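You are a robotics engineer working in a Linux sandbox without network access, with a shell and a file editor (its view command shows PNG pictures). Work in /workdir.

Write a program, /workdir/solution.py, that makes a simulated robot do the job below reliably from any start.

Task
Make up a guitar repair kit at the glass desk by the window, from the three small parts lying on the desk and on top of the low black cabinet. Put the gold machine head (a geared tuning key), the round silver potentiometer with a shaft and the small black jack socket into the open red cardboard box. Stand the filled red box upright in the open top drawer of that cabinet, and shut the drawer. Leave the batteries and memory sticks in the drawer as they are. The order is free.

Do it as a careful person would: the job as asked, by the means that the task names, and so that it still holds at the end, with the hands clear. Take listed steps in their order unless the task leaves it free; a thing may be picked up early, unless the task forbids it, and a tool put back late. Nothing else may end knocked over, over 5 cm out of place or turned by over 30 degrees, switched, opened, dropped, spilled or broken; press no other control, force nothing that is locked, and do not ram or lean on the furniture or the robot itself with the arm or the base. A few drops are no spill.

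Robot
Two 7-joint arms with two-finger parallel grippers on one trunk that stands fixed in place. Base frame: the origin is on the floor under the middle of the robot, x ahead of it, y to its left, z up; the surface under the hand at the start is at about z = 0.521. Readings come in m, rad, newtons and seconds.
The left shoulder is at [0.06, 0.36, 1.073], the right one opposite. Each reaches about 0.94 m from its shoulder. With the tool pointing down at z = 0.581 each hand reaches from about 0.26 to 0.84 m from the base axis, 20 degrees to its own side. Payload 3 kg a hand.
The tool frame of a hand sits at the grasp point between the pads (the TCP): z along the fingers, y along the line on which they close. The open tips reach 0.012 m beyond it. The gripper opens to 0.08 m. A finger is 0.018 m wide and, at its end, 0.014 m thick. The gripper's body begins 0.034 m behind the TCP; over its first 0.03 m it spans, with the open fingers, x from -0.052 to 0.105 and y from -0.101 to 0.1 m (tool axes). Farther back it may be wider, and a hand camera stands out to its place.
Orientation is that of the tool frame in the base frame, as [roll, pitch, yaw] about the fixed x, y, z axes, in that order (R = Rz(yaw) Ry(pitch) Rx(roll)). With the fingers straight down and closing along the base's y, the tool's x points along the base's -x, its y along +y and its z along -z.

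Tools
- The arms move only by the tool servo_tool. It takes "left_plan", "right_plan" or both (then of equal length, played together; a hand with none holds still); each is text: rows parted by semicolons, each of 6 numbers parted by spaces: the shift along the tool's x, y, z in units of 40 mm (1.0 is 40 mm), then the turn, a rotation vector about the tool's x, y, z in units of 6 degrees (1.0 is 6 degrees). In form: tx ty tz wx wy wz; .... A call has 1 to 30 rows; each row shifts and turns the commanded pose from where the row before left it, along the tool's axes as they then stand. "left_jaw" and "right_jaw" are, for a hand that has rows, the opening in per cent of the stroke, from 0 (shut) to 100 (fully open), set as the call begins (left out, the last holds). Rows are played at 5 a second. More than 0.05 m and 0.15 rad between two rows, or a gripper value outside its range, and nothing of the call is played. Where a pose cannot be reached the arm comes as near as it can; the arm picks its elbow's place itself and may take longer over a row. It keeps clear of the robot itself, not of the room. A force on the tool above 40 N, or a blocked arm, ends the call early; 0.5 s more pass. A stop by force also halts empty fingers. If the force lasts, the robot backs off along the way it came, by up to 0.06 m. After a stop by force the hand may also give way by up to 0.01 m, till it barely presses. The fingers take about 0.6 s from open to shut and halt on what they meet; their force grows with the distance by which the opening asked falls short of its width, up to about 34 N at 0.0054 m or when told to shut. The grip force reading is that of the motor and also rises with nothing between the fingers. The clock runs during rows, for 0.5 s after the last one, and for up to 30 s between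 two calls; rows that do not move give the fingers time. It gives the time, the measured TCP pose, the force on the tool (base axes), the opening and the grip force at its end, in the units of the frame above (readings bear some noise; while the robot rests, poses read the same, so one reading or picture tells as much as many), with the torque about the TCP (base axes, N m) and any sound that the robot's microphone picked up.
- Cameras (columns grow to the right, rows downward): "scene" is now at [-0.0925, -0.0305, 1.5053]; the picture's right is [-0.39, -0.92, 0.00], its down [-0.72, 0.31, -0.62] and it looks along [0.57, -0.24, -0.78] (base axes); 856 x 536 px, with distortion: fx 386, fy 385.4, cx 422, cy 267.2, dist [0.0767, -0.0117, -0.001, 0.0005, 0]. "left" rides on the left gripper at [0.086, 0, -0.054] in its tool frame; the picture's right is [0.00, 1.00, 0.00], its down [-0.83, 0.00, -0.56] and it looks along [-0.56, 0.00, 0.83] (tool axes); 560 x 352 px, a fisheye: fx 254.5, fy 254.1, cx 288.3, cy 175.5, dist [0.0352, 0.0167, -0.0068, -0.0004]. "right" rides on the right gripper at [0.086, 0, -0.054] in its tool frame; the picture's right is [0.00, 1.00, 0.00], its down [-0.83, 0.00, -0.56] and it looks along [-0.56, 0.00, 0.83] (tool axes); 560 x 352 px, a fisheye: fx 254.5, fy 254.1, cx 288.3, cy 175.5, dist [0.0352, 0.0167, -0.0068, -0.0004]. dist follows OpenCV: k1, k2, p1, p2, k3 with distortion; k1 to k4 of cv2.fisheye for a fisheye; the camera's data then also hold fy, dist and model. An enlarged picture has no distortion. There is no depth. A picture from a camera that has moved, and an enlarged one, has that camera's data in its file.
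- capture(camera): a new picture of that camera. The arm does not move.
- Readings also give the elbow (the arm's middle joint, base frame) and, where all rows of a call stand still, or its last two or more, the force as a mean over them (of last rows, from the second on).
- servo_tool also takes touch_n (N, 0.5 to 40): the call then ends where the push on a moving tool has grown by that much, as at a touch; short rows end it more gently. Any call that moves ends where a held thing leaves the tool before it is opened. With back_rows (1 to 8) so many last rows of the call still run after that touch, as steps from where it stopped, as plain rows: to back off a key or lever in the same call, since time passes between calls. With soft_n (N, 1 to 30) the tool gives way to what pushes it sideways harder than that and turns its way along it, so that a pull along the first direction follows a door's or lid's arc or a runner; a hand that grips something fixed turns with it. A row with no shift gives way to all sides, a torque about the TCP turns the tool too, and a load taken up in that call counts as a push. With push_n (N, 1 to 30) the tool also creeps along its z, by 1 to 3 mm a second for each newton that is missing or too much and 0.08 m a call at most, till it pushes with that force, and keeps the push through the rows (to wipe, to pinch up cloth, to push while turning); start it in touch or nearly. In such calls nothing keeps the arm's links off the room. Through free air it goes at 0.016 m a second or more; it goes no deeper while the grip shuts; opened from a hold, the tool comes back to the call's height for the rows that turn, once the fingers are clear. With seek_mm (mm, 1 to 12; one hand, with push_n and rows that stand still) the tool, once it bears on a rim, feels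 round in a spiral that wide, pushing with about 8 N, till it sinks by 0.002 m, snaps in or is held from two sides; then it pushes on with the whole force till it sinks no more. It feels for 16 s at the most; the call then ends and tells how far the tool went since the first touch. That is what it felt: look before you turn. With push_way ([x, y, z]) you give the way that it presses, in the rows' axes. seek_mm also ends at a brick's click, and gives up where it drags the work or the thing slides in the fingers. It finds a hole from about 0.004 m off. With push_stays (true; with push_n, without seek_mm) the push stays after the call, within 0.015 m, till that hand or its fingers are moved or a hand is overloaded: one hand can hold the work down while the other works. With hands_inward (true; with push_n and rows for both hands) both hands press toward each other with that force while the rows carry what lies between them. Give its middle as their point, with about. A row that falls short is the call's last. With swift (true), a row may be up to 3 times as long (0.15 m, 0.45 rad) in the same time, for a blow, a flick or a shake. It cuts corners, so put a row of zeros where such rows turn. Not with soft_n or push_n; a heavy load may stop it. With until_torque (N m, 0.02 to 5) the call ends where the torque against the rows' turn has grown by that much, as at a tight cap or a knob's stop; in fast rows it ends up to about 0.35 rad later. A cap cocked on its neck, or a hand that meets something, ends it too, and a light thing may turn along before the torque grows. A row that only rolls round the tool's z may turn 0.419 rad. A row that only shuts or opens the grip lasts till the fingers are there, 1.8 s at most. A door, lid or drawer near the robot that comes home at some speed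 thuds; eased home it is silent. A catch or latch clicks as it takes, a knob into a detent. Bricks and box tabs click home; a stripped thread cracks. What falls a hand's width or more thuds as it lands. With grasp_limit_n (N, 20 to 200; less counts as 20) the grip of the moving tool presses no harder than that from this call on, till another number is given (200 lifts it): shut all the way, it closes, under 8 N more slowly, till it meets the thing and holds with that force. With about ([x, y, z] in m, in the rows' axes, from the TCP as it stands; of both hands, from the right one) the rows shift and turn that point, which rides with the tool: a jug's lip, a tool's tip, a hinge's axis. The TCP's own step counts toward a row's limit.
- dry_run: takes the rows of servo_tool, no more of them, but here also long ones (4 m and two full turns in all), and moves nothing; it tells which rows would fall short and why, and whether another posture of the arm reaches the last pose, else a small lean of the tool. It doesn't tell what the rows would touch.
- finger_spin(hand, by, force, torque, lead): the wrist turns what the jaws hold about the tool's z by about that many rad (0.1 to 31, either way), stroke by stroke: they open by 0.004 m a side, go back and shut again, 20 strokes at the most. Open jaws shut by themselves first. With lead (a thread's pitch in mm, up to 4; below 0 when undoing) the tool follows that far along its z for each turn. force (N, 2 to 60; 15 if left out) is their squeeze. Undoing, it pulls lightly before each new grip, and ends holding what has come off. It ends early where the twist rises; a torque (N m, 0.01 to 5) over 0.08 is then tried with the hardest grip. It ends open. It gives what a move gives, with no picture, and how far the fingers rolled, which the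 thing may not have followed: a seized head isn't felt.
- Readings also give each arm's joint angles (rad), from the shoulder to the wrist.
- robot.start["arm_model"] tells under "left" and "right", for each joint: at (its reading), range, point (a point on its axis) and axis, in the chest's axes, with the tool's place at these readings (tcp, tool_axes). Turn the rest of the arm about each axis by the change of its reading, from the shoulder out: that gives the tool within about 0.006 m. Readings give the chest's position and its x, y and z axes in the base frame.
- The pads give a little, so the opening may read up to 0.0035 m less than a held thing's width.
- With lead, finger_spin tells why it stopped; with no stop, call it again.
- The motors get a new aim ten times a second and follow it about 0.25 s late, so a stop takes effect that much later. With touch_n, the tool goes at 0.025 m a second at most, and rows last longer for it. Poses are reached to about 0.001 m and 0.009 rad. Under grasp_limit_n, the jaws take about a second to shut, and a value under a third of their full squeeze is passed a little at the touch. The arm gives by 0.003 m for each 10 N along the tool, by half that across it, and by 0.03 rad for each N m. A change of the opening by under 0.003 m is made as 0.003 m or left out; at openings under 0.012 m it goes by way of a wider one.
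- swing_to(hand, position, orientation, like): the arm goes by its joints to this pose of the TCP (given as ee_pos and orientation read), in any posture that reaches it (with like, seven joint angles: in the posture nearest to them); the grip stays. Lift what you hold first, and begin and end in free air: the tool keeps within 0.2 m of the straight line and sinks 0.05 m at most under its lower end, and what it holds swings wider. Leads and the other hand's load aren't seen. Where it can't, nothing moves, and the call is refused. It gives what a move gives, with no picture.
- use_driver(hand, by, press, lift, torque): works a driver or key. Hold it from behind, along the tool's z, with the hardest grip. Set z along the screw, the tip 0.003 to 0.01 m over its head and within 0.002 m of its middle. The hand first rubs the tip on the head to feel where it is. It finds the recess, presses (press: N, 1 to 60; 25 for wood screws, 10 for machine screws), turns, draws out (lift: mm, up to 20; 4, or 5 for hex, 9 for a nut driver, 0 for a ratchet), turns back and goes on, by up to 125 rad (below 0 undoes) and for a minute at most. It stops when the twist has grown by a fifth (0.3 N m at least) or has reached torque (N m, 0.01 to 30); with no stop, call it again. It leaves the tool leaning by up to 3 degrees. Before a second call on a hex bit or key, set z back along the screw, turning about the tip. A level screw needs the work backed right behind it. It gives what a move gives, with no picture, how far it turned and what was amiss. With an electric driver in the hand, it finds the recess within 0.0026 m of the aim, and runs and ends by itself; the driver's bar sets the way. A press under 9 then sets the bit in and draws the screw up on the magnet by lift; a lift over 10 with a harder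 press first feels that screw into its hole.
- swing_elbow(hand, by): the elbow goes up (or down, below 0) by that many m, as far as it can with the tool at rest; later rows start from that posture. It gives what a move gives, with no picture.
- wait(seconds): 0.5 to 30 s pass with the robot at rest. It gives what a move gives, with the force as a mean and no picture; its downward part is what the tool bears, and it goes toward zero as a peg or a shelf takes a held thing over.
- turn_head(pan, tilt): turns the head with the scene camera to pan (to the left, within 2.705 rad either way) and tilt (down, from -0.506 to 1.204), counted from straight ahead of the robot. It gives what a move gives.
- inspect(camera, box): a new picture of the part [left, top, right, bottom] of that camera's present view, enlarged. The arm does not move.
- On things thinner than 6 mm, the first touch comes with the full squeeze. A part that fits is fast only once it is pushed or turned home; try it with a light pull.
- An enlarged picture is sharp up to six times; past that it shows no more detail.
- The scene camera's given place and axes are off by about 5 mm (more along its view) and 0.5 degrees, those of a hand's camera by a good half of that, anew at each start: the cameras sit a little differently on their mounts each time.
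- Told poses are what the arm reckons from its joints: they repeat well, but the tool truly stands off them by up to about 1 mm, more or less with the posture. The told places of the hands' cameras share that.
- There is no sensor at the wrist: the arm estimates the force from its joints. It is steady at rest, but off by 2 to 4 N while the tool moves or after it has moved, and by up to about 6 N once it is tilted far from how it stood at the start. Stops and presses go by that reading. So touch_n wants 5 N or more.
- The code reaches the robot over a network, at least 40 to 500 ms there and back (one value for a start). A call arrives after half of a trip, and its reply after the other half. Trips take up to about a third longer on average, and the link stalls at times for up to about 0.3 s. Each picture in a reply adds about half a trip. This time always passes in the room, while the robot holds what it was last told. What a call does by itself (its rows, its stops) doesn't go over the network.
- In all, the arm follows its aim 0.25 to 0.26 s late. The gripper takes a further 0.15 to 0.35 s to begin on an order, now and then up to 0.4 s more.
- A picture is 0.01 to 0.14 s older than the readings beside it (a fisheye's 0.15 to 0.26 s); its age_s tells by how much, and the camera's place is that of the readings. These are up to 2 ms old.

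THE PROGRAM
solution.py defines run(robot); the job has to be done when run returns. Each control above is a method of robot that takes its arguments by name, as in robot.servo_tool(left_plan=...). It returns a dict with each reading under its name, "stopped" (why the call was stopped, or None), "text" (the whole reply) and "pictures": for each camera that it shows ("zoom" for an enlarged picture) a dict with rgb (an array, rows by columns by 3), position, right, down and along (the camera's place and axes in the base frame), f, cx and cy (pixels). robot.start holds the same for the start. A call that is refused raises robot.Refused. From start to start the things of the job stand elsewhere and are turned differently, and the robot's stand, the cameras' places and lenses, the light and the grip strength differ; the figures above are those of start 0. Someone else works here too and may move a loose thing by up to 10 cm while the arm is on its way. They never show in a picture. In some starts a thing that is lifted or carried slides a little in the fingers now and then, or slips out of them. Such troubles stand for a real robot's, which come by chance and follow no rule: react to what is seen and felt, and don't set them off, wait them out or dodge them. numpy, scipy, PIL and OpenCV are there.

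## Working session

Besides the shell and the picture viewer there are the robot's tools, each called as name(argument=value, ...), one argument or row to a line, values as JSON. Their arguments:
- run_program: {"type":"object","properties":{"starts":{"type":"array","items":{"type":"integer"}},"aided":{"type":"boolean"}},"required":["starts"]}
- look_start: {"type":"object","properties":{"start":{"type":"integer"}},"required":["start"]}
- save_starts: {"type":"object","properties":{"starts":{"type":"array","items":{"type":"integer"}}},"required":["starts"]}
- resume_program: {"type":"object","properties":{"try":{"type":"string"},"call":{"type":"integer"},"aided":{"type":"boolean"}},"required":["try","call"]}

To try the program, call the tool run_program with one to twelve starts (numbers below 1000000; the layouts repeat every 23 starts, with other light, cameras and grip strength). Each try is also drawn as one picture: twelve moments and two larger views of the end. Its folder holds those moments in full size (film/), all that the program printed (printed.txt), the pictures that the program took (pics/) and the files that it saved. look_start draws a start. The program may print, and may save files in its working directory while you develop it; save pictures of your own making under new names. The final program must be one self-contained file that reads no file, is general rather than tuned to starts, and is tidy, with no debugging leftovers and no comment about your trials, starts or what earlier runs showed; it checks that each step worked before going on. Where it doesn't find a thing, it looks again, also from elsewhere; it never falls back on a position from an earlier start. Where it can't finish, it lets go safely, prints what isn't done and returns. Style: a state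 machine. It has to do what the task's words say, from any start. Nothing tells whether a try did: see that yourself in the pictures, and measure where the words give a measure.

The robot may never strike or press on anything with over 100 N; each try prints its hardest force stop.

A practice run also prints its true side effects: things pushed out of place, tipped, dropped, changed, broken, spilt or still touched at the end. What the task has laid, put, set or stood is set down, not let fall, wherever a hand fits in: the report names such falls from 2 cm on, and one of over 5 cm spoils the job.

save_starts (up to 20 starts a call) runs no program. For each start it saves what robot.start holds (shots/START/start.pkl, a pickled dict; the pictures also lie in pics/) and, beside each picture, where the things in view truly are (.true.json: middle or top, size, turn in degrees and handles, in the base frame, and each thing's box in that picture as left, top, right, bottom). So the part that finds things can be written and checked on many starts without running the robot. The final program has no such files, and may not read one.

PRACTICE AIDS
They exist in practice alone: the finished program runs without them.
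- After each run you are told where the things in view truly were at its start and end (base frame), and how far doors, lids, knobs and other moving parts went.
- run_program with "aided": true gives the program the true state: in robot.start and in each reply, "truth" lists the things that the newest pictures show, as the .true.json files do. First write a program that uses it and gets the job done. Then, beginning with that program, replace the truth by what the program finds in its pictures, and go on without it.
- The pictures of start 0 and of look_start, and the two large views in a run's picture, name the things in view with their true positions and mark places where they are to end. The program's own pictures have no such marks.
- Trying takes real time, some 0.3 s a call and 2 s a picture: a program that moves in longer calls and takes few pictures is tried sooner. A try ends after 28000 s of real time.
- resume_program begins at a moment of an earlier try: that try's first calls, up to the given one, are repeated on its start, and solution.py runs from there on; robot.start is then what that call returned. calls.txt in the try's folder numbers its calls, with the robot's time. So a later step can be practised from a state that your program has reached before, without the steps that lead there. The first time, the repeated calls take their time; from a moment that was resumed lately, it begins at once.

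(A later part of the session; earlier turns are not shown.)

```bash
cd /workdir/dev; cat src/00_head.py src/10_geometry.py src/50_room.py src/60_robot.py
```

```text
"""Make up a guitar repair kit: three small parts into the red box, the box into the drawer, the drawer shut.

The furniture, the box and the parts are found by matching edge models of them to the pictures. Grips and
ways are planned with the arms' own model and kept clear of the room. A state machine runs the job, checks
every step, and looks again whenever something has moved, slipped or was not found.
"""
import copy
import math
from collections import namedtuple
from dataclasses import dataclass, replace
from functools import cached_property
from operator import attrgetter

import cv2
import numpy as np
from scipy import ndimage
from scipy.sparse.csgraph import dijkstra
from scipy.spatial import ConvexHull
from scipy.spatial.transform import Rotation

# ---------------------------------------------------------------- geometry

UP = np.array([0.0, 0.0, 1.0])


def unit(v):
    v = np.asarray(v, float)
    return v / np.maximum(np.linalg.norm(v, axis=-1, keepdims=True), 1e-12)


def turn(axis, angle):
    """Rotation matrices about an axis, for one angle or many."""
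    return Rotation.from_rotvec(unit(axis) * np.asarray(angle, float)[..., None]).as_matrix()


def pose(R=np.eye(3), p=(0, 0, 0)):
    """Homogeneous transforms, one or many."""
    R, p = np.asarray(R, float), np.asarray(p, float)
    T = np.zeros(np.broadcast_shapes(R.shape[:-2], p.shape[:-1]) + (4, 4))
    T[..., :3, :3], T[..., :3, 3], T[..., 3, 3] = R, p, 1
    return T


def level(heading, p):
    return pose(turn(UP, heading), p)


def apply(T, points):
    """Points moved by one transform, or by each of many."""
    moved = np.asarray(points, float) @ np.swapaxes(T[..., :3, :3], -1, -2)
    return moved + (T[:3, 3] if T.ndim == 2 else T[..., None, :3, 3])


def shifted(T, by):
    return pose(T[..., :3, :3], T[..., :3, 3] + by)


def heading_of(v):
    return math.atan2(v[1], v[0])


def grid(*axes):
    """Every combination of the given values, one to a row."""
    return np.stack(np.meshgrid(*axes, indexing="ij"), -1).reshape(-1, len(axes)).astype(float)


def tool_axes(heading, tilt=0.0):
    """Fingers down and the camera looking toward `heading`; `tilt` leans the fingers that way."""
    return turn(UP, heading) @ turn([0, -1, 0], tilt) @ np.diag([-1.0, 1.0, -1.0])


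def between(A, B, step, angle=0.12):
    """Poses along the straight way from A (left out) to B."""
    spin = Rotation.from_matrix(A[:3, :3].T @ B[:3, :3]).as_rotvec()
    shift = B[:3, 3] - A[:3, 3]
    n = math.ceil(max(np.linalg.norm(shift) / step, np.linalg.norm(spin) / angle, 1))
    s = np.arange(1, n + 1)[:, None] / n
    return pose(A[:3, :3] @ Rotation.from_rotvec(s * spin).as_matrix(), A[:3, 3] + s * shift)


def through(stops, step, angle=0.12):
    """Poses along the straight ways from each stop to the next."""
    return np.vstack([between(A, B, step, angle) for A, B in zip(stops, stops[1:])])


def gap(A, B):
    return float(np.linalg.norm(A[:3, 3] - B[:3, 3]))


def swivel(A, B):
    """The angle between two orientations, for one pair or many."""
    return np.arccos(np.clip((np.sum(A[..., :3, :3] * B[..., :3, :3], (-1, -2)) - 1) / 2, -1, 1))


def slab(x0, x1, y0, y1, z0, z1, frame=np.eye(4), radius=0.0):
    """An obstacle: a box in `frame`, grown all round by `radius`."""
    low, high = np.array([x0, y0, z0]), np.array([x1, y1, z1])
    return frame @ pose(p=(low + high) / 2), (high - low) / 2, radius


def capsule(a, b, radius, frame=np.eye(4)):
    a, b = apply(frame, [a, b])
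    length = np.linalg.norm(b - a)
    R = Rotation.align_vectors([b - a], [UP])[0].as_matrix() if length > 1e-6 else np.eye(3)
    return slab(0, 0, 0, 0, 0, length, pose(R, a), radius)


def grown(obstacles, by):
    return [(frame, half, radius + by) for frame, half, radius in obstacles]


def as_balls(points, radius=0.0):
    return np.insert(points, 3, radius, axis=-1)


def clearance(balls, obstacles):
    """Least distance from each set of balls (x, y, z, radius) to the obstacles."""
    least = np.full(balls.shape[:-2], np.inf)
    for frame, half, radius in obstacles:
        out = np.abs((balls[..., :3] - frame[:3, 3]) @ frame[:3, :3]) - half
        depth = np.minimum(np.maximum(np.maximum(out[..., 0], out[..., 1]), out[..., 2]), 0)
        out = np.maximum(out, 0)
        distance = np.sqrt(np.einsum("...i,...i", out, out)) + depth - radius - balls[..., 3]
        least = np.minimum(least, distance.min(-1))
    return least


def in_sight(eyes, spots, obstacles):
    """Whether the lines from the spots up to the eyes pass all obstacles."""
    ways = np.atleast_2d(eyes - spots)
    steps = np.minimum(np.linspace(0.02, 0.6, 60), 0.8 * np.linalg.norm(ways, axis=1, keepdims=True))
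    points = np.atleast_2d(spots)[:, None] + unit(ways)[:, None] * steps[..., None]
    return clearance(as_balls(points), obstacles) > 0.003


def carried(T, balls):
    """Balls moved by one transform, or by each of many."""
    centres = apply(T, balls[:, :3])
    return np.concatenate([centres, np.broadcast_to(balls[:, 3:], centres.shape[:-1] + (1,))], -1)


# ---------------------------------------------------------------- the room

# Room frame: on the floor under the middle of the cabinet's front edge, x toward the window, y to the left.
DESK_Z, CABINET_Z, DRAWER_Z, FRONT_Z = 0.750, 0.690, 0.521, 0.666
DESK_TOP = (-0.133, 0.452, 0.224, 1.185)
CABINET_TOP = (0.0, 0.441, -0.179, 0.179)
ROOM_EDGES = np.array([[[x0, y0, z], [x1, y1, z]] for x0, y0, x1, y1, z in (
    (0, -0.179, 0, 0.179, CABINET_Z), (0, 0.179, 0.44, 0.179, CABINET_Z), (0, -0.179, 0.40, -0.179, CABINET_Z),
    (0.441, 0.04, 0.441, 0.179, CABINET_Z), (-0.133, 0.224, 0.35, 0.224, DESK_Z), (0.452, 0.5, 0.452, 1.1, DESK_Z),
    (-0.133, 0.224, -0.133, 0.66, DESK_Z), (-0.133, 0.66, -0.133, 1.1, DESK_Z),
    (-0.2, 0.156, -0.01, 0.156, 0.648), (-0.2, -0.156, -0.01, -0.156, 0.648))])
DRAWER_EDGES = np.array([[[x, -0.17, FRONT_Z], [x, 0.17, FRONT_Z]] for x in (0.002, 0.02)]
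                        + [[[0.002, y, 0.5], [0.002, y, FRONT_Z]] for y in (-0.174, 0.174)]
                        + [[[0.02, y, 0.648], [0.36, y, 0.648]] for y in (-0.156, 0.156)])
TILE = 0.18


def dotted(lines):
    """Points along straight lines, and the direction at each."""
    runs = [np.linspace(a, b, round(np.linalg.norm(b - a) / 0.008)) for a, b in lines]
    return np.vstack(runs), np.vstack([np.tile(unit(run[-1] - run[0]), (len(run), 1)) for run in runs])


class Room:
    """Where the furniture stands, and how far the drawer is open."""

    def __init__(self, views):
        self.frame, self.lead = self.register(views)
        self.refine(views, 0.02)
        self.opening = self.measure_drawer(views)

    @staticmethod
    def register(views):
        """The room frame whose level edges fit the views best, and by how much it beats all others."""
        cell, radius, fields = 0.005, 1.6, {}
        for z in set(ROOM_EDGES[:, 0, 2]):
            plans = [Plan(view, [0, 0, z], radius, cell) for view in views]
            fields[z] = smooth(np.float32(sum(plan.edges for plan in plans) * min(1, 3 / len(views))), 1.0)
        points, n = plans[0].points * [1, 1, 0], plans[0].half
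        guesses = []
        for heading in np.radians(np.arange(-180, 180, 1.5)):
            spin = cv2.getRotationMatrix2D((n, n), math.degrees(heading), 1)
            facing = np.float32([math.cos(2 * heading), math.sin(2 * heading)])
            turned = {z: cv2.warpAffine(field @ facing, spin, points.shape[:2]) for z, field in fields.items()}
            score = np.where(points[..., 0] > 0, 0, np.float32(-9))
            for a, b in ROOM_EDGES:
                size = np.maximum(1, np.abs(b - a)[:2] / cell).astype(int)
                line = cv2.blur(turned[a[2]], tuple(size)) * (1 if size[1] > size[0] else -1)
                score += np.roll(np.minimum(line, 0.6), -np.round((a + b)[1::-1] / 2 / cell).astype(int), (0, 1))
            best = np.unravel_index(score.argmax(), score.shape)
            guesses.append((score[best], level(heading, turn(UP, heading) @ points[best])))
        score, frame = max(guesses, key=lambda guess: guess[0])
        return frame, score - max(s for s, T in guesses if np.abs(T - frame).max() > 0.08)

    def refine(self, views, span):
        points, along = dotted(ROOM_EDGES)
        for scale, blur in ((1, 2.0), (0.4, 1.2), (0.15, 0.8)):
            poses = nudged(self.frame, scale * moves_within(span, span, 1.5 * span))
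            self.frame = poses[sum(view.support(poses, points, along, blur).sum(1) for view in views).argmax()]

    def measure_drawer(self, views, felt=None):
        """The opening that fits the views best; one near the `felt` opening counts for more."""
        points, along = dotted(DRAWER_EDGES)
        openings = np.arange(0, 0.36, 0.002)
        poses = self.frame @ pose(p=openings[:, None] * [-1, 0, 0])
        support = sum(view.support(poses, points, along, 0.8) for view in views) - 0.04 * len(views)
        scores = (support * (points[:, 0] - openings[:, None] < 0.003)).sum(1)
        if felt is not None:
            scores[np.abs(openings - felt) < 0.02] *= 1.6
        return float(openings[scores.argmax()])

    def local(self, points):
        return apply(np.linalg.inv(self.frame), points)

    def surfaces(self):
        """Bounds and height of every surface on which a thing may lie."""
        return [(DESK_TOP, DESK_Z), (CABINET_TOP, CABINET_Z), ((0.02 - self.opening, 0.0, -0.149, 0.149), DRAWER_Z)]

    def inset(self, points, height):
        """How far the points lie inside the bounds of the surface at about this height."""
        bounds = min(self.surfaces(), key=lambda surface: abs(surface[1] - height))[0]
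        x, y = np.moveaxis(self.local(points)[..., :2], -1, 0)
        return np.min([x - bounds[0], bounds[1] - x, y - bounds[2], bounds[3] - y], 0)

    def lanes(self, start, goal):
        """Straight and bowed lines of poses from start to goal, first those that keep best over the surfaces.

        A wide turn may also be made the other way round.
        """
        line = between(start, goal, 0.018, 0.1)
        done = np.arange(1, len(line) + 1) / len(line)
        arc = np.sin(np.pi * done)[:, None] * min(gap(start, goal), 0.4) * unit(np.cross((goal - start)[:3, 3], UP))
        slew = Rotation.from_matrix(goal[:3, :3] @ start[:3, :3].T).as_rotvec()[2]
        laps = [0, -np.sign(slew)] if abs(slew) > 2 else [0]
        lines = [pose(turn(UP, 2 * np.pi * lap * done) @ line[:, :3, :3], line[:, :3, 3] + bow * arc)
                 for bow in (0, 0.12, -0.12, 0.25, -0.25, 0.4, -0.4) for lap in laps]

        def risk(poses):
            points = poses[:, :3, 3]
            inset = np.max([self.inset(points, z) for _, z in self.surfaces()], 0)
            return np.linalg.norm(np.diff(points, axis=0), axis=1) @ (1 + 4 * np.exp(-inset[1:] / 0.04))

        return sorted(lines, key=risk)

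    def under(self, point):
        """The spot below a point on the nearest surface."""
        return np.r_[point[:2], max((z for _, z in self.surfaces()), key=lambda z: self.inset(point, z))]

    @property
    def tile(self):
        """Half the side of the square along the base's axes that covers a tile."""
        return TILE * np.abs(self.frame[:2, 0]).sum()

    def tiles(self):
        """Spots whose surroundings cover the surfaces between them."""
        spots = [grid(*(low + (np.arange(n) + 0.5) * (high - low) / n for low, high in (bounds[:2], bounds[2:])
                        for n in [math.ceil((high - low) / (2 * TILE))]), [z]) for bounds, z in self.surfaces()]
        return apply(self.frame, np.vstack(spots))

    def fixtures(self):
        """What stands on and beside the surfaces."""
        F = self.frame
        lamp = [slab(0.2, 0.3, 0.352, 0.452, 0.7, 0.775, F, 0.022),
                capsule([0.25, 0.402, 0.78], [0.25, 0.402, 1.13], 0.015, F),
                capsule([0.25, 0.09, 1.095], [0.25, 0.75, 1.16], 0.018, F),
                capsule([0.25, 0.78, 1.15], [0.25, 0.84, 1.15], 0.07, F)]
        tape_dispenser = [slab(0.25, 0.42, 0.27, 0.34, 0.7, 0.84, F)]
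        vase = [slab(0.31, 0.365, -0.052, 0.002, 0.69, 0.8, F, 0.02),
                slab(0.298, 0.376, -0.064, 0.014, 0.77, 0.93, F, 0.02),
                capsule([0.335, -0.03, 1.07], [0.335, -0.03, 1.3], 0.13, F)]
        shelf = [slab(0.028, 0.066, -0.277, -0.236, 0, 1.6, F),
                 slab(0.028, 0.5, -1.2, -0.236, 0, 0.815, F),
                 slab(0.028, 0.5, -1.2, -0.27, 0, 1.6, F)]
        wall_and_screen = [slab(0.46, 1.0, -2, 2, 0, 2.5, F), slab(-0.6, 0.5, 1.3, 2.0, 0, 1.5, F)]
        return lamp + tape_dispenser + vase + shelf + wall_and_screen

    def furniture(self):
        """The desk, the cabinet and the desk's side wing."""
        return [slab(*bounds, 0, top, self.frame)
                for bounds, top in ((DESK_TOP, DESK_Z), (CABINET_TOP, CABINET_Z), ((-0.9, 0.46, 1.05, 2.0), 0.77))]

    def drawer(self, opening=None):
        """Front, handle, walls and floor of the drawer."""
        F = self.frame @ pose(p=[-(self.opening if opening is None else opening), 0, 0])
        return [slab(0.002, 0.02, -0.174, 0.174, 0.498, FRONT_Z, F), slab(-0.025, 0.002, -0.05, 0.07, 0.615, 0.635, F),
                slab(0.02, 0.4, 0.149, 0.162, 0.5, 0.648, F), slab(0.02, 0.4, -0.162, -0.149, 0.5, 0.648, F),
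                slab(0.02, 0.4, -0.15, 0.15, 0.5, DRAWER_Z, F), slab(0.28, 0.4, -0.15, 0.15, 0.5, DRAWER_Z + 0.025, F)]
# ---------------------------------------------------------------- the robot

class Setback(Exception):
    """A step did not work out; the job goes on from a fresh look."""


class Machine:
    """The robot with its latest readings, its cameras and its two hands."""

    def __init__(self, robot):
        self.robot, self.now = robot, robot.start
        self.hands = [Hand(self, name) for name in ("left", "right")]
        self.head = View(robot.start["pictures"]["scene"])

    def act(self, tool, **arguments):
        """Make a call that gives readings; returns why it was stopped, if it was."""
        self.now = getattr(self.robot, tool)(**arguments)
        return self.now["stopped"]

    def unveiled(self, picture):
        """A view in which the robot's own arms are marked as hiding what is behind them."""
        shoulders = [[*hand.shoulder - drop * UP, 0.115] for hand in self.hands for drop in (0, 0.15)]
        arms = [hand.balls(hand.joints, hand.bulk()) for hand in self.hands]
        return View(picture).mask(np.vstack([shoulders, *arms]))

    def capture(self, camera):
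        return self.unveiled(self.robot.capture(camera=camera)["pictures"][camera])

    def turn_head(self, pan, tilt):
        self.act("turn_head", pan=float(np.clip(pan, -2.7, 2.7)), tilt=float(np.clip(tilt, -0.5, 1.2)))
        self.head = self.capture("scene")
        return self.head

    def picture_of(self, centre, radius, hand=None):
        """The sharpest view of a ball in the room, from a hand or else from the head."""
        if hand:
            self.act("wait", seconds=0.5)
        elif unit(centre - self.head.eye) @ self.head.axes[2] < 0.92:
            x, y, z = centre - self.head.eye
            self.turn_head(math.atan2(y, x), math.atan2(-z, math.hypot(x, y)))
        name, lens = (hand.name, hand.camera()) if hand else ("scene", self.head)
        uv = lens.project(centre + grid([-1, 0, 1], [-1, 0, 1], [-0.015, 0.045]) * [radius, radius, 1])
        low, high = np.clip([uv.min(0), uv.max(0)], 0, lens.size).round()
        if (high - low).min() < 12 or (high - low).max() > 0.6 * lens.size[0]:
            return self.capture(name)
        return self.unveiled(self.robot.inspect(camera=name, box=[int(v) for v in (*low, *high)])["pictures"]["zoom"])


class Hand(Arm):
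    """One arm as it stands and moves."""

    def __init__(self, machine, name):
        super().__init__(name, machine.now)
        self.machine, self.load, self.way_out = machine, None, None
        self.lens = View(machine.now["pictures"][name]).moved(np.linalg.inv(self.pose))

    def reading(self, key):
        return np.array(self.machine.now[f"{self.name}_{key}"], float)

    @property
    def pose(self):
        return pose(Rotation.from_euler("xyz", self.reading("orientation")).as_matrix(), self.reading("ee_pos"))

    @property
    def joints(self):
        return self.reading("joint angles")

    @property
    def opening(self):
        return float(self.reading("grip_width"))

    def camera(self):
        return self.lens.moved(self.pose)

    def bulk(self):
        """Balls that fill the gripper and what it holds."""
        return np.r_[hand_balls(self.opening), self.load.balls if self.load else np.zeros((0, 4))]

    def holds(self):
        return self.load is not None and self.opening > max(0.002, self.load.width - 0.015)

    def effort(self, q):
        return np.linalg.norm((q - self.joints) * JOINT_EFFORT, axis=-1)

    def play(self, rows, **options):
        plan = "; ".join(" ".join(f"{v:.5f}" for v in row) for row in rows)
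        return self.machine.act("servo_tool", **{f"{self.name}_plan": plan}, **options)

    def follow(self, poses, **options):
        """Move the tool through the poses; returns why it stopped early, if it did."""
        chain = np.r_[self.pose[None], poses]
        steps = np.linalg.inv(chain[:-1]) @ chain[1:]
        rows = np.c_[steps[:, :3, 3] / 0.04, Rotation.from_matrix(steps[:, :3, :3]).as_rotvec(degrees=True) / 6]
        for batch in np.array_split(rows, math.ceil(len(rows) / 30)):
            stopped = self.play(batch, **options)
            if stopped:
                if self.load:
                    self.machine.act("wait", seconds=0.8)  # time for the jaws to shut, should the load be gone
                return stopped
        return None

    def move(self, target, step=0.02, **options):
        return self.follow(between(self.pose, target, step), **options)

    def set_jaws(self, opening, **options):
        jaw = {f"{self.name}_jaw": float(np.clip(100 * opening / JAW_STROKE, 0, 100))}
        self.play(np.zeros((1, 6)), **jaw, **options)

    def travel(self, goal, obstacles):
        """Go through free air to a posture."""
        route = self.route(self.joints, goal, self.bulk(), obstacles)
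        if route is None:
            raise Setback(f"the {self.name} arm has no clear way")
        for a, b in zip(route, route[1:]):
            for q in np.linspace(a, b, math.ceil(np.linalg.norm((b - a) * JOINT_EFFORT) / 0.5 + 1e-9) + 1)[1:]:
                T = self.forward(q)
                try:
                    stopped = self.machine.act("swing_to", hand=self.name, position=T[:3, 3].tolist(), like=q.tolist(),
                                               orientation=Rotation.from_matrix(T[:3, :3]).as_euler("xyz").tolist())
                except self.machine.robot.Refused:
                    stopped = self.move(T)
                if stopped or gap(self.pose, T) > 0.02:
                    raise Setback(f"the {self.name} arm was held up on its way")
```

```bash
cd /workdir/dev; cat src/40_arm.py src/30_things.py
```

```text
# ---------------------------------------------------------------- arms

JAW_STROKE = 0.08
WRIST_BACK, WRIST_SIDE = 0.207, 0.088
STRETCH = 0.7187
FINGERTIP = 0.012
CARRY_GAP = 0.014
JOINT_EFFORT = np.array([1, 1, 0.8, 0.8, 0.4, 0.4, 0.25])
FINGER = np.r_[grid([-0.006, 0.006], [0.003, 0.011], [0.009], [0.003]),
               grid([-0.003, 0.003], [0.007], [0.002, -0.006], [0.007]),
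               grid([-0.005, 0.005], [0.014], [-0.015], [0.006]),
               grid([-0.006, 0.006], [0.019], [-0.023, -0.031], [0.006])]
PALM = np.r_[grid([-0.012, 0.012], np.linspace(-0.093, 0.093, 17), [-0.043], [0.009]),
             grid([0], np.linspace(-0.08, 0.08, 7), [-0.068, -0.095], [0.029]),
             grid([-0.045], [-0.012, 0.012], [-0.056, -0.078], [0.013]),
             [[0.092, 0, -0.06, 0.022], [0.065, 0, -0.075, 0.012], [0.04, 0, -0.088, 0.012],
              [0, 0, -0.14, 0.052], [0, -0.085, -0.12, 0.022], [0, 0.085, -0.12, 0.022],
              [0.04, -0.04, -0.135, 0.036], [0.04, 0.04, -0.135, 0.036]]]
PLATFORM = [slab(-0.6, 0.17, -0.48, 0.48, 0, 0.75), capsule([-0.2, 0, 0.7], [-0.17, 0, 1.5], 0.12)]


def finger_balls(opening):
    """Balls (x, y, z, radius) that fill the fingers, in the tool frame."""
    finger = FINGER + [0, opening / 2, 0, 0]
    return np.r_[finger, finger * [1, -1, 1, 1]]


def hand_balls(opening):
    return np.r_[finger_balls(opening), PALM]


class Arm:
    """Kinematics and bulk of one arm."""

    def __init__(self, name, start):
        model = start["arm_model"][name]
        chest = pose(np.array(start["chest axes"]).T, start["chest position"])
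        self.name, self.side = name, 1 if name == "left" else -1
        self.zero = np.array(model["at"])
        self.low, self.high = (np.array(model["range"]) + [0.06, -0.06]).T
        self.pivots = apply(chest, model["point"])
        self.axes = unit(np.array(model["axis"]) @ chest[:3, :3].T)
        self.tool = chest @ pose(Rotation.from_matrix(np.array(model["tool_axes"]).T).as_matrix(), model["tcp"])
        self.shoulder = self.pivots[0]
        shoulder, _, upper, elbow, wrist, _, flange = self.pivots
        fore = self.axes[4] * np.sign(self.axes[4] @ (wrist - elbow))
        bulge = -self.side * self.axes[5]
        forearm = ((0.38, 0, 0.07), (0.31, 0, 0.07), (0.24, 0, 0.07), (0.18, 0.04, 0.06), (0.12, 0.07, 0.05),
                   (0.06, 0.08, 0.05), (0, 0.075, 0.06), (0, 0, 0.06))
        self.links = [
            (2, np.array([[*(shoulder + s * (upper - shoulder)), 0.075] for s in (0.5, 0.75, 1.0)]
                         + [[*(elbow + s * self.axes[3]), 0.07] for s in (-0.05, 0.05)])),
            (4, np.array([[*(wrist - back * fore + aside * bulge), radius] for back, aside, radius in forearm])),
            (5, np.array([[*(flange - s * self.tool[:3, 2]), 0.058] for s in (0.08, 0.14)]))]

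    def motions(self, q):
        """The rigid motion of each link away from the model's posture."""
        T, out = np.eye(4), []
        for pivot, axis, angle in zip(self.pivots, self.axes, np.moveaxis(q - self.zero, -1, 0)):
            K = np.cross(np.eye(3), axis)
            R = np.eye(3) + np.sin(angle)[..., None, None] * K + (1 - np.cos(angle))[..., None, None] * (K @ K)
            T = T @ pose(R, pivot - R @ pivot)
            out.append(T)
        return out

    def forward(self, q):
        return self.motions(q)[-1] @ self.tool

    def balls(self, q, in_hand):
        motions = self.motions(q)
        return np.concatenate([carried(motions[i], balls) for i, balls in self.links]
                              + [carried(motions[-1] @ self.tool, in_hand)], -2)

    def seed(self, targets):
        """Elbow-up postures from which to solve for the targets."""
        away = targets[:, :3, 3] - self.shoulder
        bearing = np.arctan2(away[:, 1], away[:, 0])
        q = np.tile([0.0, 0.4, 0.0, 1.7, 0.0, 0.8, 0.0], (len(targets), 1))
        q[:, 0] = -self.side * bearing
        roll = self.side * (np.arctan2(-targets[:, 0, 1], targets[:, 1, 1]) - bearing)
        middle = (self.low[6] + self.high[6]) / 2
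        q[:, 6] = (roll - middle + np.pi) % (2 * np.pi) - np.pi + middle
        return np.clip(q, self.low, self.high)

    def solve(self, targets, q=None, rounds=60):
        """Joint angles for many tool poses, and whether each is reached."""
        tidy = 0.15 if q is None else 0.0
        q = self.seed(targets) if q is None else np.broadcast_to(q, (len(targets), 7)).copy()
        weight = np.array([1, 1, 1, 0.2, 0.2, 0.2])
        for i in range(rounds):
            motions = self.motions(q)
            T = motions[-1] @ self.tool
            spin = Rotation.from_matrix(targets[:, :3, :3] @ T[:, :3, :3].transpose(0, 2, 1)).as_rotvec()
            error = np.c_[targets[:, :3, 3] - T[:, :3, 3], spin] * weight
            miss = np.linalg.norm(error, axis=1)
            if miss.max() < 2e-4 and not tidy:
                break
            axes = np.stack([M[:, :3, :3] @ a for M, a in zip(motions, self.axes)], 1)
            pivots = np.stack([apply(M, p[None])[:, 0] for M, p in zip(motions, self.pivots)], 1)
            J = (np.concatenate([np.cross(axes, T[:, None, :3, 3] - pivots), axes], 2) * weight).transpose(0, 2, 1)
            wish = -q * [0, 0, 1, 0, 0.3, 0, 0] * (tidy if i < rounds - 25 else 0)
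            damping = (1e-5 + 0.05 * np.minimum(miss, 0.2))[:, None, None] * np.eye(6)
            for _ in range(2):
                rest = error[..., None] - J @ wish[..., None]
                step = wish + (J.transpose(0, 2, 1) @ np.linalg.solve(J @ J.transpose(0, 2, 1) + damping, rest))[..., 0]
                stuck = ((q <= self.low) & (step < 0)) | ((q >= self.high) & (step > 0))
                if not stuck.any():
                    break
                J, wish = J * ~stuck[:, None], wish * ~stuck
            step *= np.minimum(1, 0.4 / (np.abs(step).max(1, keepdims=True) + 1e-9))
            q = np.clip(q + step, self.low, self.high)
        return q, miss < 8e-4

    def shortfall(self, targets):
        """How far each pose lies beyond the stretched arm (below 0: within)."""
        local = np.einsum("...ji,...j->...i", targets[..., :3, :3], self.shoulder - targets[..., :3, 3])
        local[..., 2] += WRIST_BACK
        local[..., :2] -= WRIST_SIDE * unit(local[..., :2])
        return np.linalg.norm(local, axis=-1) - STRETCH

    def round_shoulder(self, bearings, reach, rise):
        """Poses with the fingers down, on a level circle about the shoulder."""
        return pose(tool_axes(bearings), self.shoulder + turn(UP, bearings) @ [reach, 0, rise])

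    def roll_left(self, q):
        """How far the wrist can still roll before it comes to an end."""
        return np.minimum(q[..., 6] - self.low[6], self.high[6] - q[..., 6])

    def skeleton(self, q):
        """The whole arm as an obstacle to the other one."""
        motions = self.motions(q)
        spine = [apply(motions[i], self.pivots[i]) for i in (0, 3, 4, 6)] + [self.forward(q)[:3, 3]]
        return [capsule(a, b, radius) for a, b, radius in zip(spine, spine[1:], (0.09, 0.1, 0.11, 0.11))]

    def workable(self, ways, in_hand, obstacles):
        """For many short ways of the tool: the posture in which each starts, and its least clearance."""
        first, least = np.zeros((len(ways), 7)), np.full(len(ways), -1.0)
        near = np.flatnonzero((self.shortfall(ways) < 0).all(1))
        if len(near):
            q, least[near] = None, np.inf
            for i in range(ways.shape[1]):
                q, reached = self.solve(ways[near, i], q)
                room = clearance(self.balls(q, in_hand), obstacles)
                least[near] = np.minimum(least[near], np.where(reached & (self.roll_left(q) > 0.1), room, -1))
                first[near] = q if i == 0 else first[near]
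        return first, least

    def track(self, poses, q):
        """The postures in which the arm follows the poses from posture q, or None if it can't."""
        path = [q]
        for T in poses:
            (q,), (reached,) = self.solve(T[None], q, 25)
            if not reached or np.abs(q - path[-1]).max() > 0.6 or self.roll_left(q) <= 0:
                return None
            path.append(q)

    def carriage(self, q, line, in_hand, obstacles, high):
        """Tool poses that take a load from posture q along a line, or None.

        The load goes just clear of what is under it; with `high` it also keeps to the level of the higher end.
        """
        start, goal = self.forward(q), line[-1]
        heights = (max if high else min)(start[2, 3], goal[2, 3]) + np.arange(0, 0.3, 0.006)
        trials = shifted(line[:, None], (heights - line[:, 2, 3:])[..., None] * UP)
        room = np.minimum(clearance(carried(trials, in_hand), obstacles), CARRY_GAP - 0.002)
        least = ndimage.maximum_filter1d(heights[(room - 0.02 * heights).argmax(1)], 3)
        least = np.r_[start[2, 3], least, goal[2, 3]]
        arch = np.minimum(np.maximum.accumulate(least), np.maximum.accumulate(least[::-1])[::-1])
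        stops = np.r_[start[None], line, goal[None]]
        stops[1:-1, 2, 3] = arch[1:-1]
        poses = through(stops, 0.022, 0.11)
        path = self.track(poses, q)
        if path is None:
            return None
        room = clearance(self.balls(path, in_hand), obstacles)
        return poses if room.min() > min(0.002, room[0] - 0.002, room[-1] - 0.002) else None

    def route(self, start, goal, in_hand, obstacles):
        """Postures between which straight joint moves keep clear of the obstacles, or None."""
        ends = np.array([start, goal])
        tightest = clearance(self.balls(ends, in_hand), obstacles).min()
        margin = min(0.03, tightest - 0.2 * abs(tightest) - 0.001)
        bearings = np.radians(np.arange(-110, 111, 22))
        rings = [self.round_shoulder(bearings, *at) for at in ((0.36, 0.03), (0.5, -0.05), (0.6, -0.14))]
        nodes = [ends, self.solve(np.vstack(rings))[0]]
        nodes[1][:, 6] = ends[:, 6].mean()
        for q, T in zip(ends, self.forward(ends)):
            inward = unit((self.shoulder - T[:3, 3]) * [1, 1, 0])
            steps = grid([0, 0.08, 0.16], [0, 0.07, -0.07], [0.01, 0.06, 0.14]) @ [inward, np.cross(UP, inward), UP]
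            nodes.append(self.solve(shifted(T, steps), q)[0])
        nodes = np.vstack(nodes)
        usable = clearance(self.balls(nodes, in_hand), obstacles) >= margin
        cost = (np.linalg.norm((nodes[:, None] - nodes) * JOINT_EFFORT, axis=2) + 0.2) * np.outer(usable, usable)
        for _ in range(400):
            before, chain = dijkstra(cost, indices=1, return_predecessors=True)[1], [0]
            if before[0] < 0:
                return None
            while chain[-1] != 1:
                chain.append(before[chain[-1]])
            blocked = [(a, b) for a, b in zip(chain, chain[1:]) if clearance(self.balls(
                np.linspace(nodes[a], nodes[b], round(25 * cost[a, b])), in_hand), obstacles).min() < margin]
            if not blocked:
                return nodes[chain]
            for a, b in blocked:
                cost[a, b] = cost[b, a] = 0
        return None
# ---------------------------------------------------------------- the things of the job

def block(x0, x1, y0, y1, z0, z1):
    """Corners of a block, given in mm."""
    return grid([x0, x1], [y0, y1], [z0, z1]) / 1000


def rod(a, b, radius):
    """Corners of a round rod from a to b, given in mm."""
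    a, b = np.array(a, float), np.array(b, float)
    ring = turn(b - a, np.arange(16) * np.pi / 8) @ [radius, 0, 0]
    return np.r_[a + ring, b + ring] / 1000


class Shape:
    """A rigid thing made of convex solids, as it looks and as it lies."""

    def __init__(self, name, solids, lines=(), paint=None, spacing=0.001):
        self.name, self.paint, self.spacing = name, paint, spacing
        self.corners = np.vstack(solids)
        self.radius = float(np.linalg.norm(np.ptp(self.corners, axis=0))) / 2
        hulls = [ConvexHull(corners) for corners in solids]
        self.planes = [np.unique(hull.equations.round(6), axis=0) for hull in hulls]
        cones = np.vstack([np.insert(hull.points[hull.simplices], 3, hull.points.mean(0), axis=1) for hull in hulls])
        self.middle = np.average(cones.mean(1), 0, np.abs(np.linalg.det(cones[:, :3] - cones[:, 3:])))
        edges = [(np.array(a) / 1000, np.array(b) / 1000, UP, UP, True) for a, b in lines]
        skin = []
        for hull in hulls:
            for i, (triangle, normal) in enumerate(zip(hull.points[hull.simplices], hull.equations[:, :3])):
                n = math.ceil(np.linalg.norm(np.ptp(triangle, axis=0)) / spacing)
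                mix = np.array([[a, b, n - a - b] for a in range(n + 1) for b in range(n + 1 - a)]) / n
                skin.append(np.c_[mix @ triangle, np.tile(normal, (len(mix), 1))])
                for k, j in enumerate(hull.neighbors[i]):
                    other = hull.equations[j, :3]
                    if i < j and normal @ other < 0.995:
                        edges.append((*np.delete(triangle, k, 0), normal, other, normal @ other < 0.6))
        rows = []
        for a, b, left, right, sharp in edges:
            n = max(1, round(np.linalg.norm(b - a) / spacing))
            rows += [np.r_[a + (b - a) * (i + 0.5) / n, unit(b - a), left, right, sharp] for i in range(n)]
        rows, skin = self.outside(np.array(rows)), self.outside(np.vstack(skin))
        self.points, self.along, self.left, self.right, sharp = np.split(rows, [3, 6, 9, 12], axis=1)
        self.sharp = sharp[:, 0] > 0
        cells = np.c_[skin[:, :3] / (2 * spacing), skin[:, 3:] * 3].round()
        self.skin, self.normals = np.split(skin[np.unique(cells, axis=0, return_index=True)[1]], 2, axis=1)
        self.rests = self.resting_poses()

    def outside(self, rows):
        for planes in self.planes:
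            rows = rows[(rows[:, :3] @ planes[:, :3].T + planes[:, 3]).max(1) > -3e-4]
        return rows

    def resting_poses(self):
        """The ways in which it can lie on a level surface, standing upright first."""
        planes = np.unique(ConvexHull(self.corners).equations.round(6), axis=0)
        heights = -(planes[:, :3] @ self.middle + planes[:, 3])
        downs = [-UP]
        for down, height in sorted(zip(planes[:, :3], heights), key=lambda face: face[1]):
            foot = self.middle + height * down
            if (planes[:, :3] @ foot + planes[:, 3]).max() < 2e-4 and max(down @ d for d in downs) < 0.9:
                downs.append(down)
        rests = [Rotation.align_vectors([-UP], [down])[0].as_matrix() for down in downs]
        return [pose(R, [*-(R @ self.middle)[:2], -(self.corners @ R[2]).min()]) for R in rests]

    def crossing(self, starts, ways):
        """Where lines first enter and last leave it, in lengths of their directions."""
        first, last = np.inf, -np.inf
        for planes in self.planes:
            rate = ways @ planes[:, :3].T + 1e-12
            cross = -(starts @ planes[:, :3].T + planes[:, 3] + 3e-4) / rate
            enter, leave = np.where(rate < 0, cross, -np.inf).max(-1), np.where(rate > 0, cross, np.inf).min(-1)
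            first = np.minimum(first, np.where(enter < leave, enter, np.inf))
            last = np.maximum(last, np.where(enter < leave, leave, -np.inf))
        return first, last

    def outline(self, T, eye):
        """Points and directions, in its own frame, of the edges that show at pose T."""
        eye = (eye - T[:3, 3]) @ T[:3, :3]
        sight = eye - self.points
        left, right = (sight * self.left).sum(1) > 0, (sight * self.right).sum(1) > 0
        seen = np.flatnonzero((left != right) | (left & self.sharp))
        seen = seen[self.crossing(self.points[seen], sight[seen])[1] <= 0]
        return self.points[seen], self.along[seen]

    def likeness(self, image, T):
        """How well an image shows it at pose T: by crisp edges, by its colour and by calm surroundings."""
        points, along = self.outline(T, image.eye)
        valid = np.float32(image.valid)
        seen = sample(valid, image.project(apply(T, points))).mean()
        crisp = (image.support(T, points, along, 0.8) - image.support(T, points, along, 7)).mean() / max(seen, 0.6)
        eye = (image.eye - T[:3, 3]) @ T[:3, :3]
        uv = image.project(apply(T, self.skin[(unit(eye - self.skin) * self.normals).sum(1) > 0.15]))
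        colours = sample(np.float32(image.rgb), uv)[sample(valid, uv) > 0.5]
        if len(colours) < 10:
            return 0.0
        figure = cv2.fillConvexPoly(np.ones(valid.shape, np.uint8), cv2.convexHull(np.int32(uv)), 0)
        away, detail = cv2.distanceTransform(figure, cv2.DIST_L2, 3), image.sharp[..., 2]
        busy = detail[(away > 7) & (away < 33)].mean() / max(detail[away < 3].mean(), 0.01)
        return float(max(crisp, 0) * self.paint(colours) * np.clip(1.2 - busy, 0.3, 1))

    def polish(self, image, T, span):
        """The best level shift and turn of pose T."""
        for scale, blur in ((1, 2.0), (0.5, 1.2), (0.2, 0.8)):
            poses = nudged(T, scale * moves_within(span, span, span / self.radius * 1.3))
            T = poses[image.support(poses, *self.outline(T, image.eye), blur).mean(1).argmax()]
        return T

    def plan_of(self, view, spot, span, cell):
        """The part of a view in which it shows if it lies within `span` of a spot."""
        centre = spot + UP * (BOX_HEIGHT if self is BOX else 0.01)
        slope = np.linalg.norm((view.eye - centre)[:2]) / max(view.eye[2] - centre[2], 0.03)
        return Plan(view, centre, span + self.radius * (1.2 + min(slope, 2.5)), cell * self.spacing)

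    def guesses(self, view, spot, span, rests):
        """Rough poses near a spot that fit a view's edges: a few for the first way of lying, one for each other."""
        rough = self.plan_of(view, spot, span, 0.8)
        edges, n = smooth(rough.edges, 1.5), round(span / rough.cell)
        shifts = np.lib.stride_tricks.sliding_window_view(np.pad(edges, ((n, n), (n, n), (0, 0))),
                                                          (2 * n + 1, 2 * n + 1), (0, 1))[..., ::2, ::2]
        headings, fits, poses = np.arange(0, np.pi if self is BOX else 2 * np.pi, 0.13), [], []
        for rest in rests:
            for T in level(headings, spot) @ rest:
                points, along = self.outline(T, view.eye)
                uv, wanted = rough.strokes(apply(T, points), along @ T[:3, :3].T)
                u, v = np.clip(uv.round().astype(int), 0, 2 * rough.half).T
                scores = np.tensordot(np.float32(wanted), shifts[v, u], 2) / len(u)
                row, column = np.unravel_index(scores.argmax(), scores.shape)
                fits.append(scores[row, column])
                poses.append(shifted(T, rough.cell * np.array([2 * column - n, 2 * row - n, 0])))
        fits = np.reshape(fits, (len(rests), -1))
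        best = {*np.argsort(-fits[0])[:4], *(fits.argmax(1) + len(headings) * np.arange(len(rests)))}
        return [poses[i] for i in best]

    def match(self, views, spot, span, rests):
        """The likeliest pose within `span` of a spot on a surface, with its mean score in the views."""
        plans, found = [self.plan_of(view, spot, span, 0.45) for view in views], []
        for guess in (T for view in views for T in self.guesses(view, spot, span, rests)):
            poses = [self.polish(plan, guess, 3 * self.spacing) for plan in plans]
            scores = [self.likeness(plan, T) for plan, T in zip(plans, poses)]
            prior = TUMBLED_PRIOR if len(rests) > 1 and guess[2, 2] < 0.99 else 1.0
            found.append((prior * np.mean(scores), poses[np.argmax(scores)]))
        return max(found, key=lambda match: match[0])


def is_red(colours):
    return min(1.0, 0.4 + 3 * redness(colours).mean())


def is_gold(colours):
    return min(1.4, 0.3 + 2.5 * goldness(colours).mean())


def is_plain(colours):
    return min(1.0, 1.4 - goldness(colours).mean() - redness(colours).mean())


BOX_HEIGHT = 0.078
BOX = Shape("red box", [np.r_[block(-69.5, 69.5, -32, 32, 0, 46), block(-63.5, 63.5, -27, 27, 77, 78)]],
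            paint=is_red, spacing=0.003)
MACHINE_HEAD = Shape("machine head", [block(-8.6, 8.6, 3, 21, 0, 11), rod([0, 11.8, 5], [0, 11.8, 35.3], 2.9),
                                      rod([0, -12, 6], [0, 6, 6], 1.5), block(-8.3, 8.3, -20.5, -8.5, 4, 8.5)],
                     paint=is_gold)
POTENTIOMETER = Shape("potentiometer", [rod([0, 2.5, 0], [0, 2.5, 11.3], 11.6), block(-9.1, 9.1, -14.7, -4, 8.2, 10.5),
                                        rod([0, 2.5, 10], [0, 2.5, 18], 4.5), rod([0, 2.5, 11], [0, 2.5, 29.7], 3)],
                      paint=is_plain)
JACK_SOCKET = Shape("jack socket", [block(-9, 9, -7.8, 16, 0, 15.3), rod([0, -16.2, 7.5], [0, 0, 7.5], 6.3)],
                    [([-7.8, y, 16.1], [7.8, y, 16.1]) for y in (11.2, 14.4, 5.0, 8.2, -3.1, 0.1)],
                    paint=is_plain)
PARTS = (JACK_SOCKET, POTENTIOMETER, MACHINE_HEAD)
SURE, LIKELY, TUMBLED_PRIOR = 0.18, 0.10, 0.8
Sighting = namedtuple("Sighting", "score pose thing")
score_of = attrgetter("score")


class Thing:
    """What is known of the box or of a part."""

    def __init__(self, shape):
        self.shape, self.name = shape, shape.name
        self.leeway = 0.04 if shape is BOX else 0.03
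        self.pose = None              # None while it is not known where it lies
        self.spot = None              # the point of the surface under its middle
        self.trace = None             # the last spot at which it surely was
        self.rests = shape.rests[:1]  # the ways in which it may be lying
        self.guess = None             # the best sighting that was too weak to trust
        self.empty_spots = []         # where it was taken to be, and was not
        self.failed_grips = []
        self.retakes = self.rakings = 0
        self.out_of_reach = False     # no grip was found where it lies
        self.left_at_box = False      # it left the hand at the box's mouth
        self.packed = self.given_up = False

    def found_at(self, T):
        self.pose, self.guess = T, None
        self.spot = np.r_[apply(T, self.shape.middle)[:2], apply(T, self.shape.corners)[:, 2].min()]

    def confirmed_at(self, T):
        """It surely is here, and lies this way up."""
        self.found_at(T)
        self.trace, self.rests = self.spot, [max(self.shape.rests, key=lambda rest: rest[2, :3] @ T[2, :3])]

    def lose(self, tumbled):
        self.pose = None
        if tumbled and self.shape is not BOX:
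            self.rests = self.shape.rests

    def obstacle(self):
        return slab(*np.c_[self.shape.corners.min(0), self.shape.corners.max(0)].ravel(), self.pose)
```

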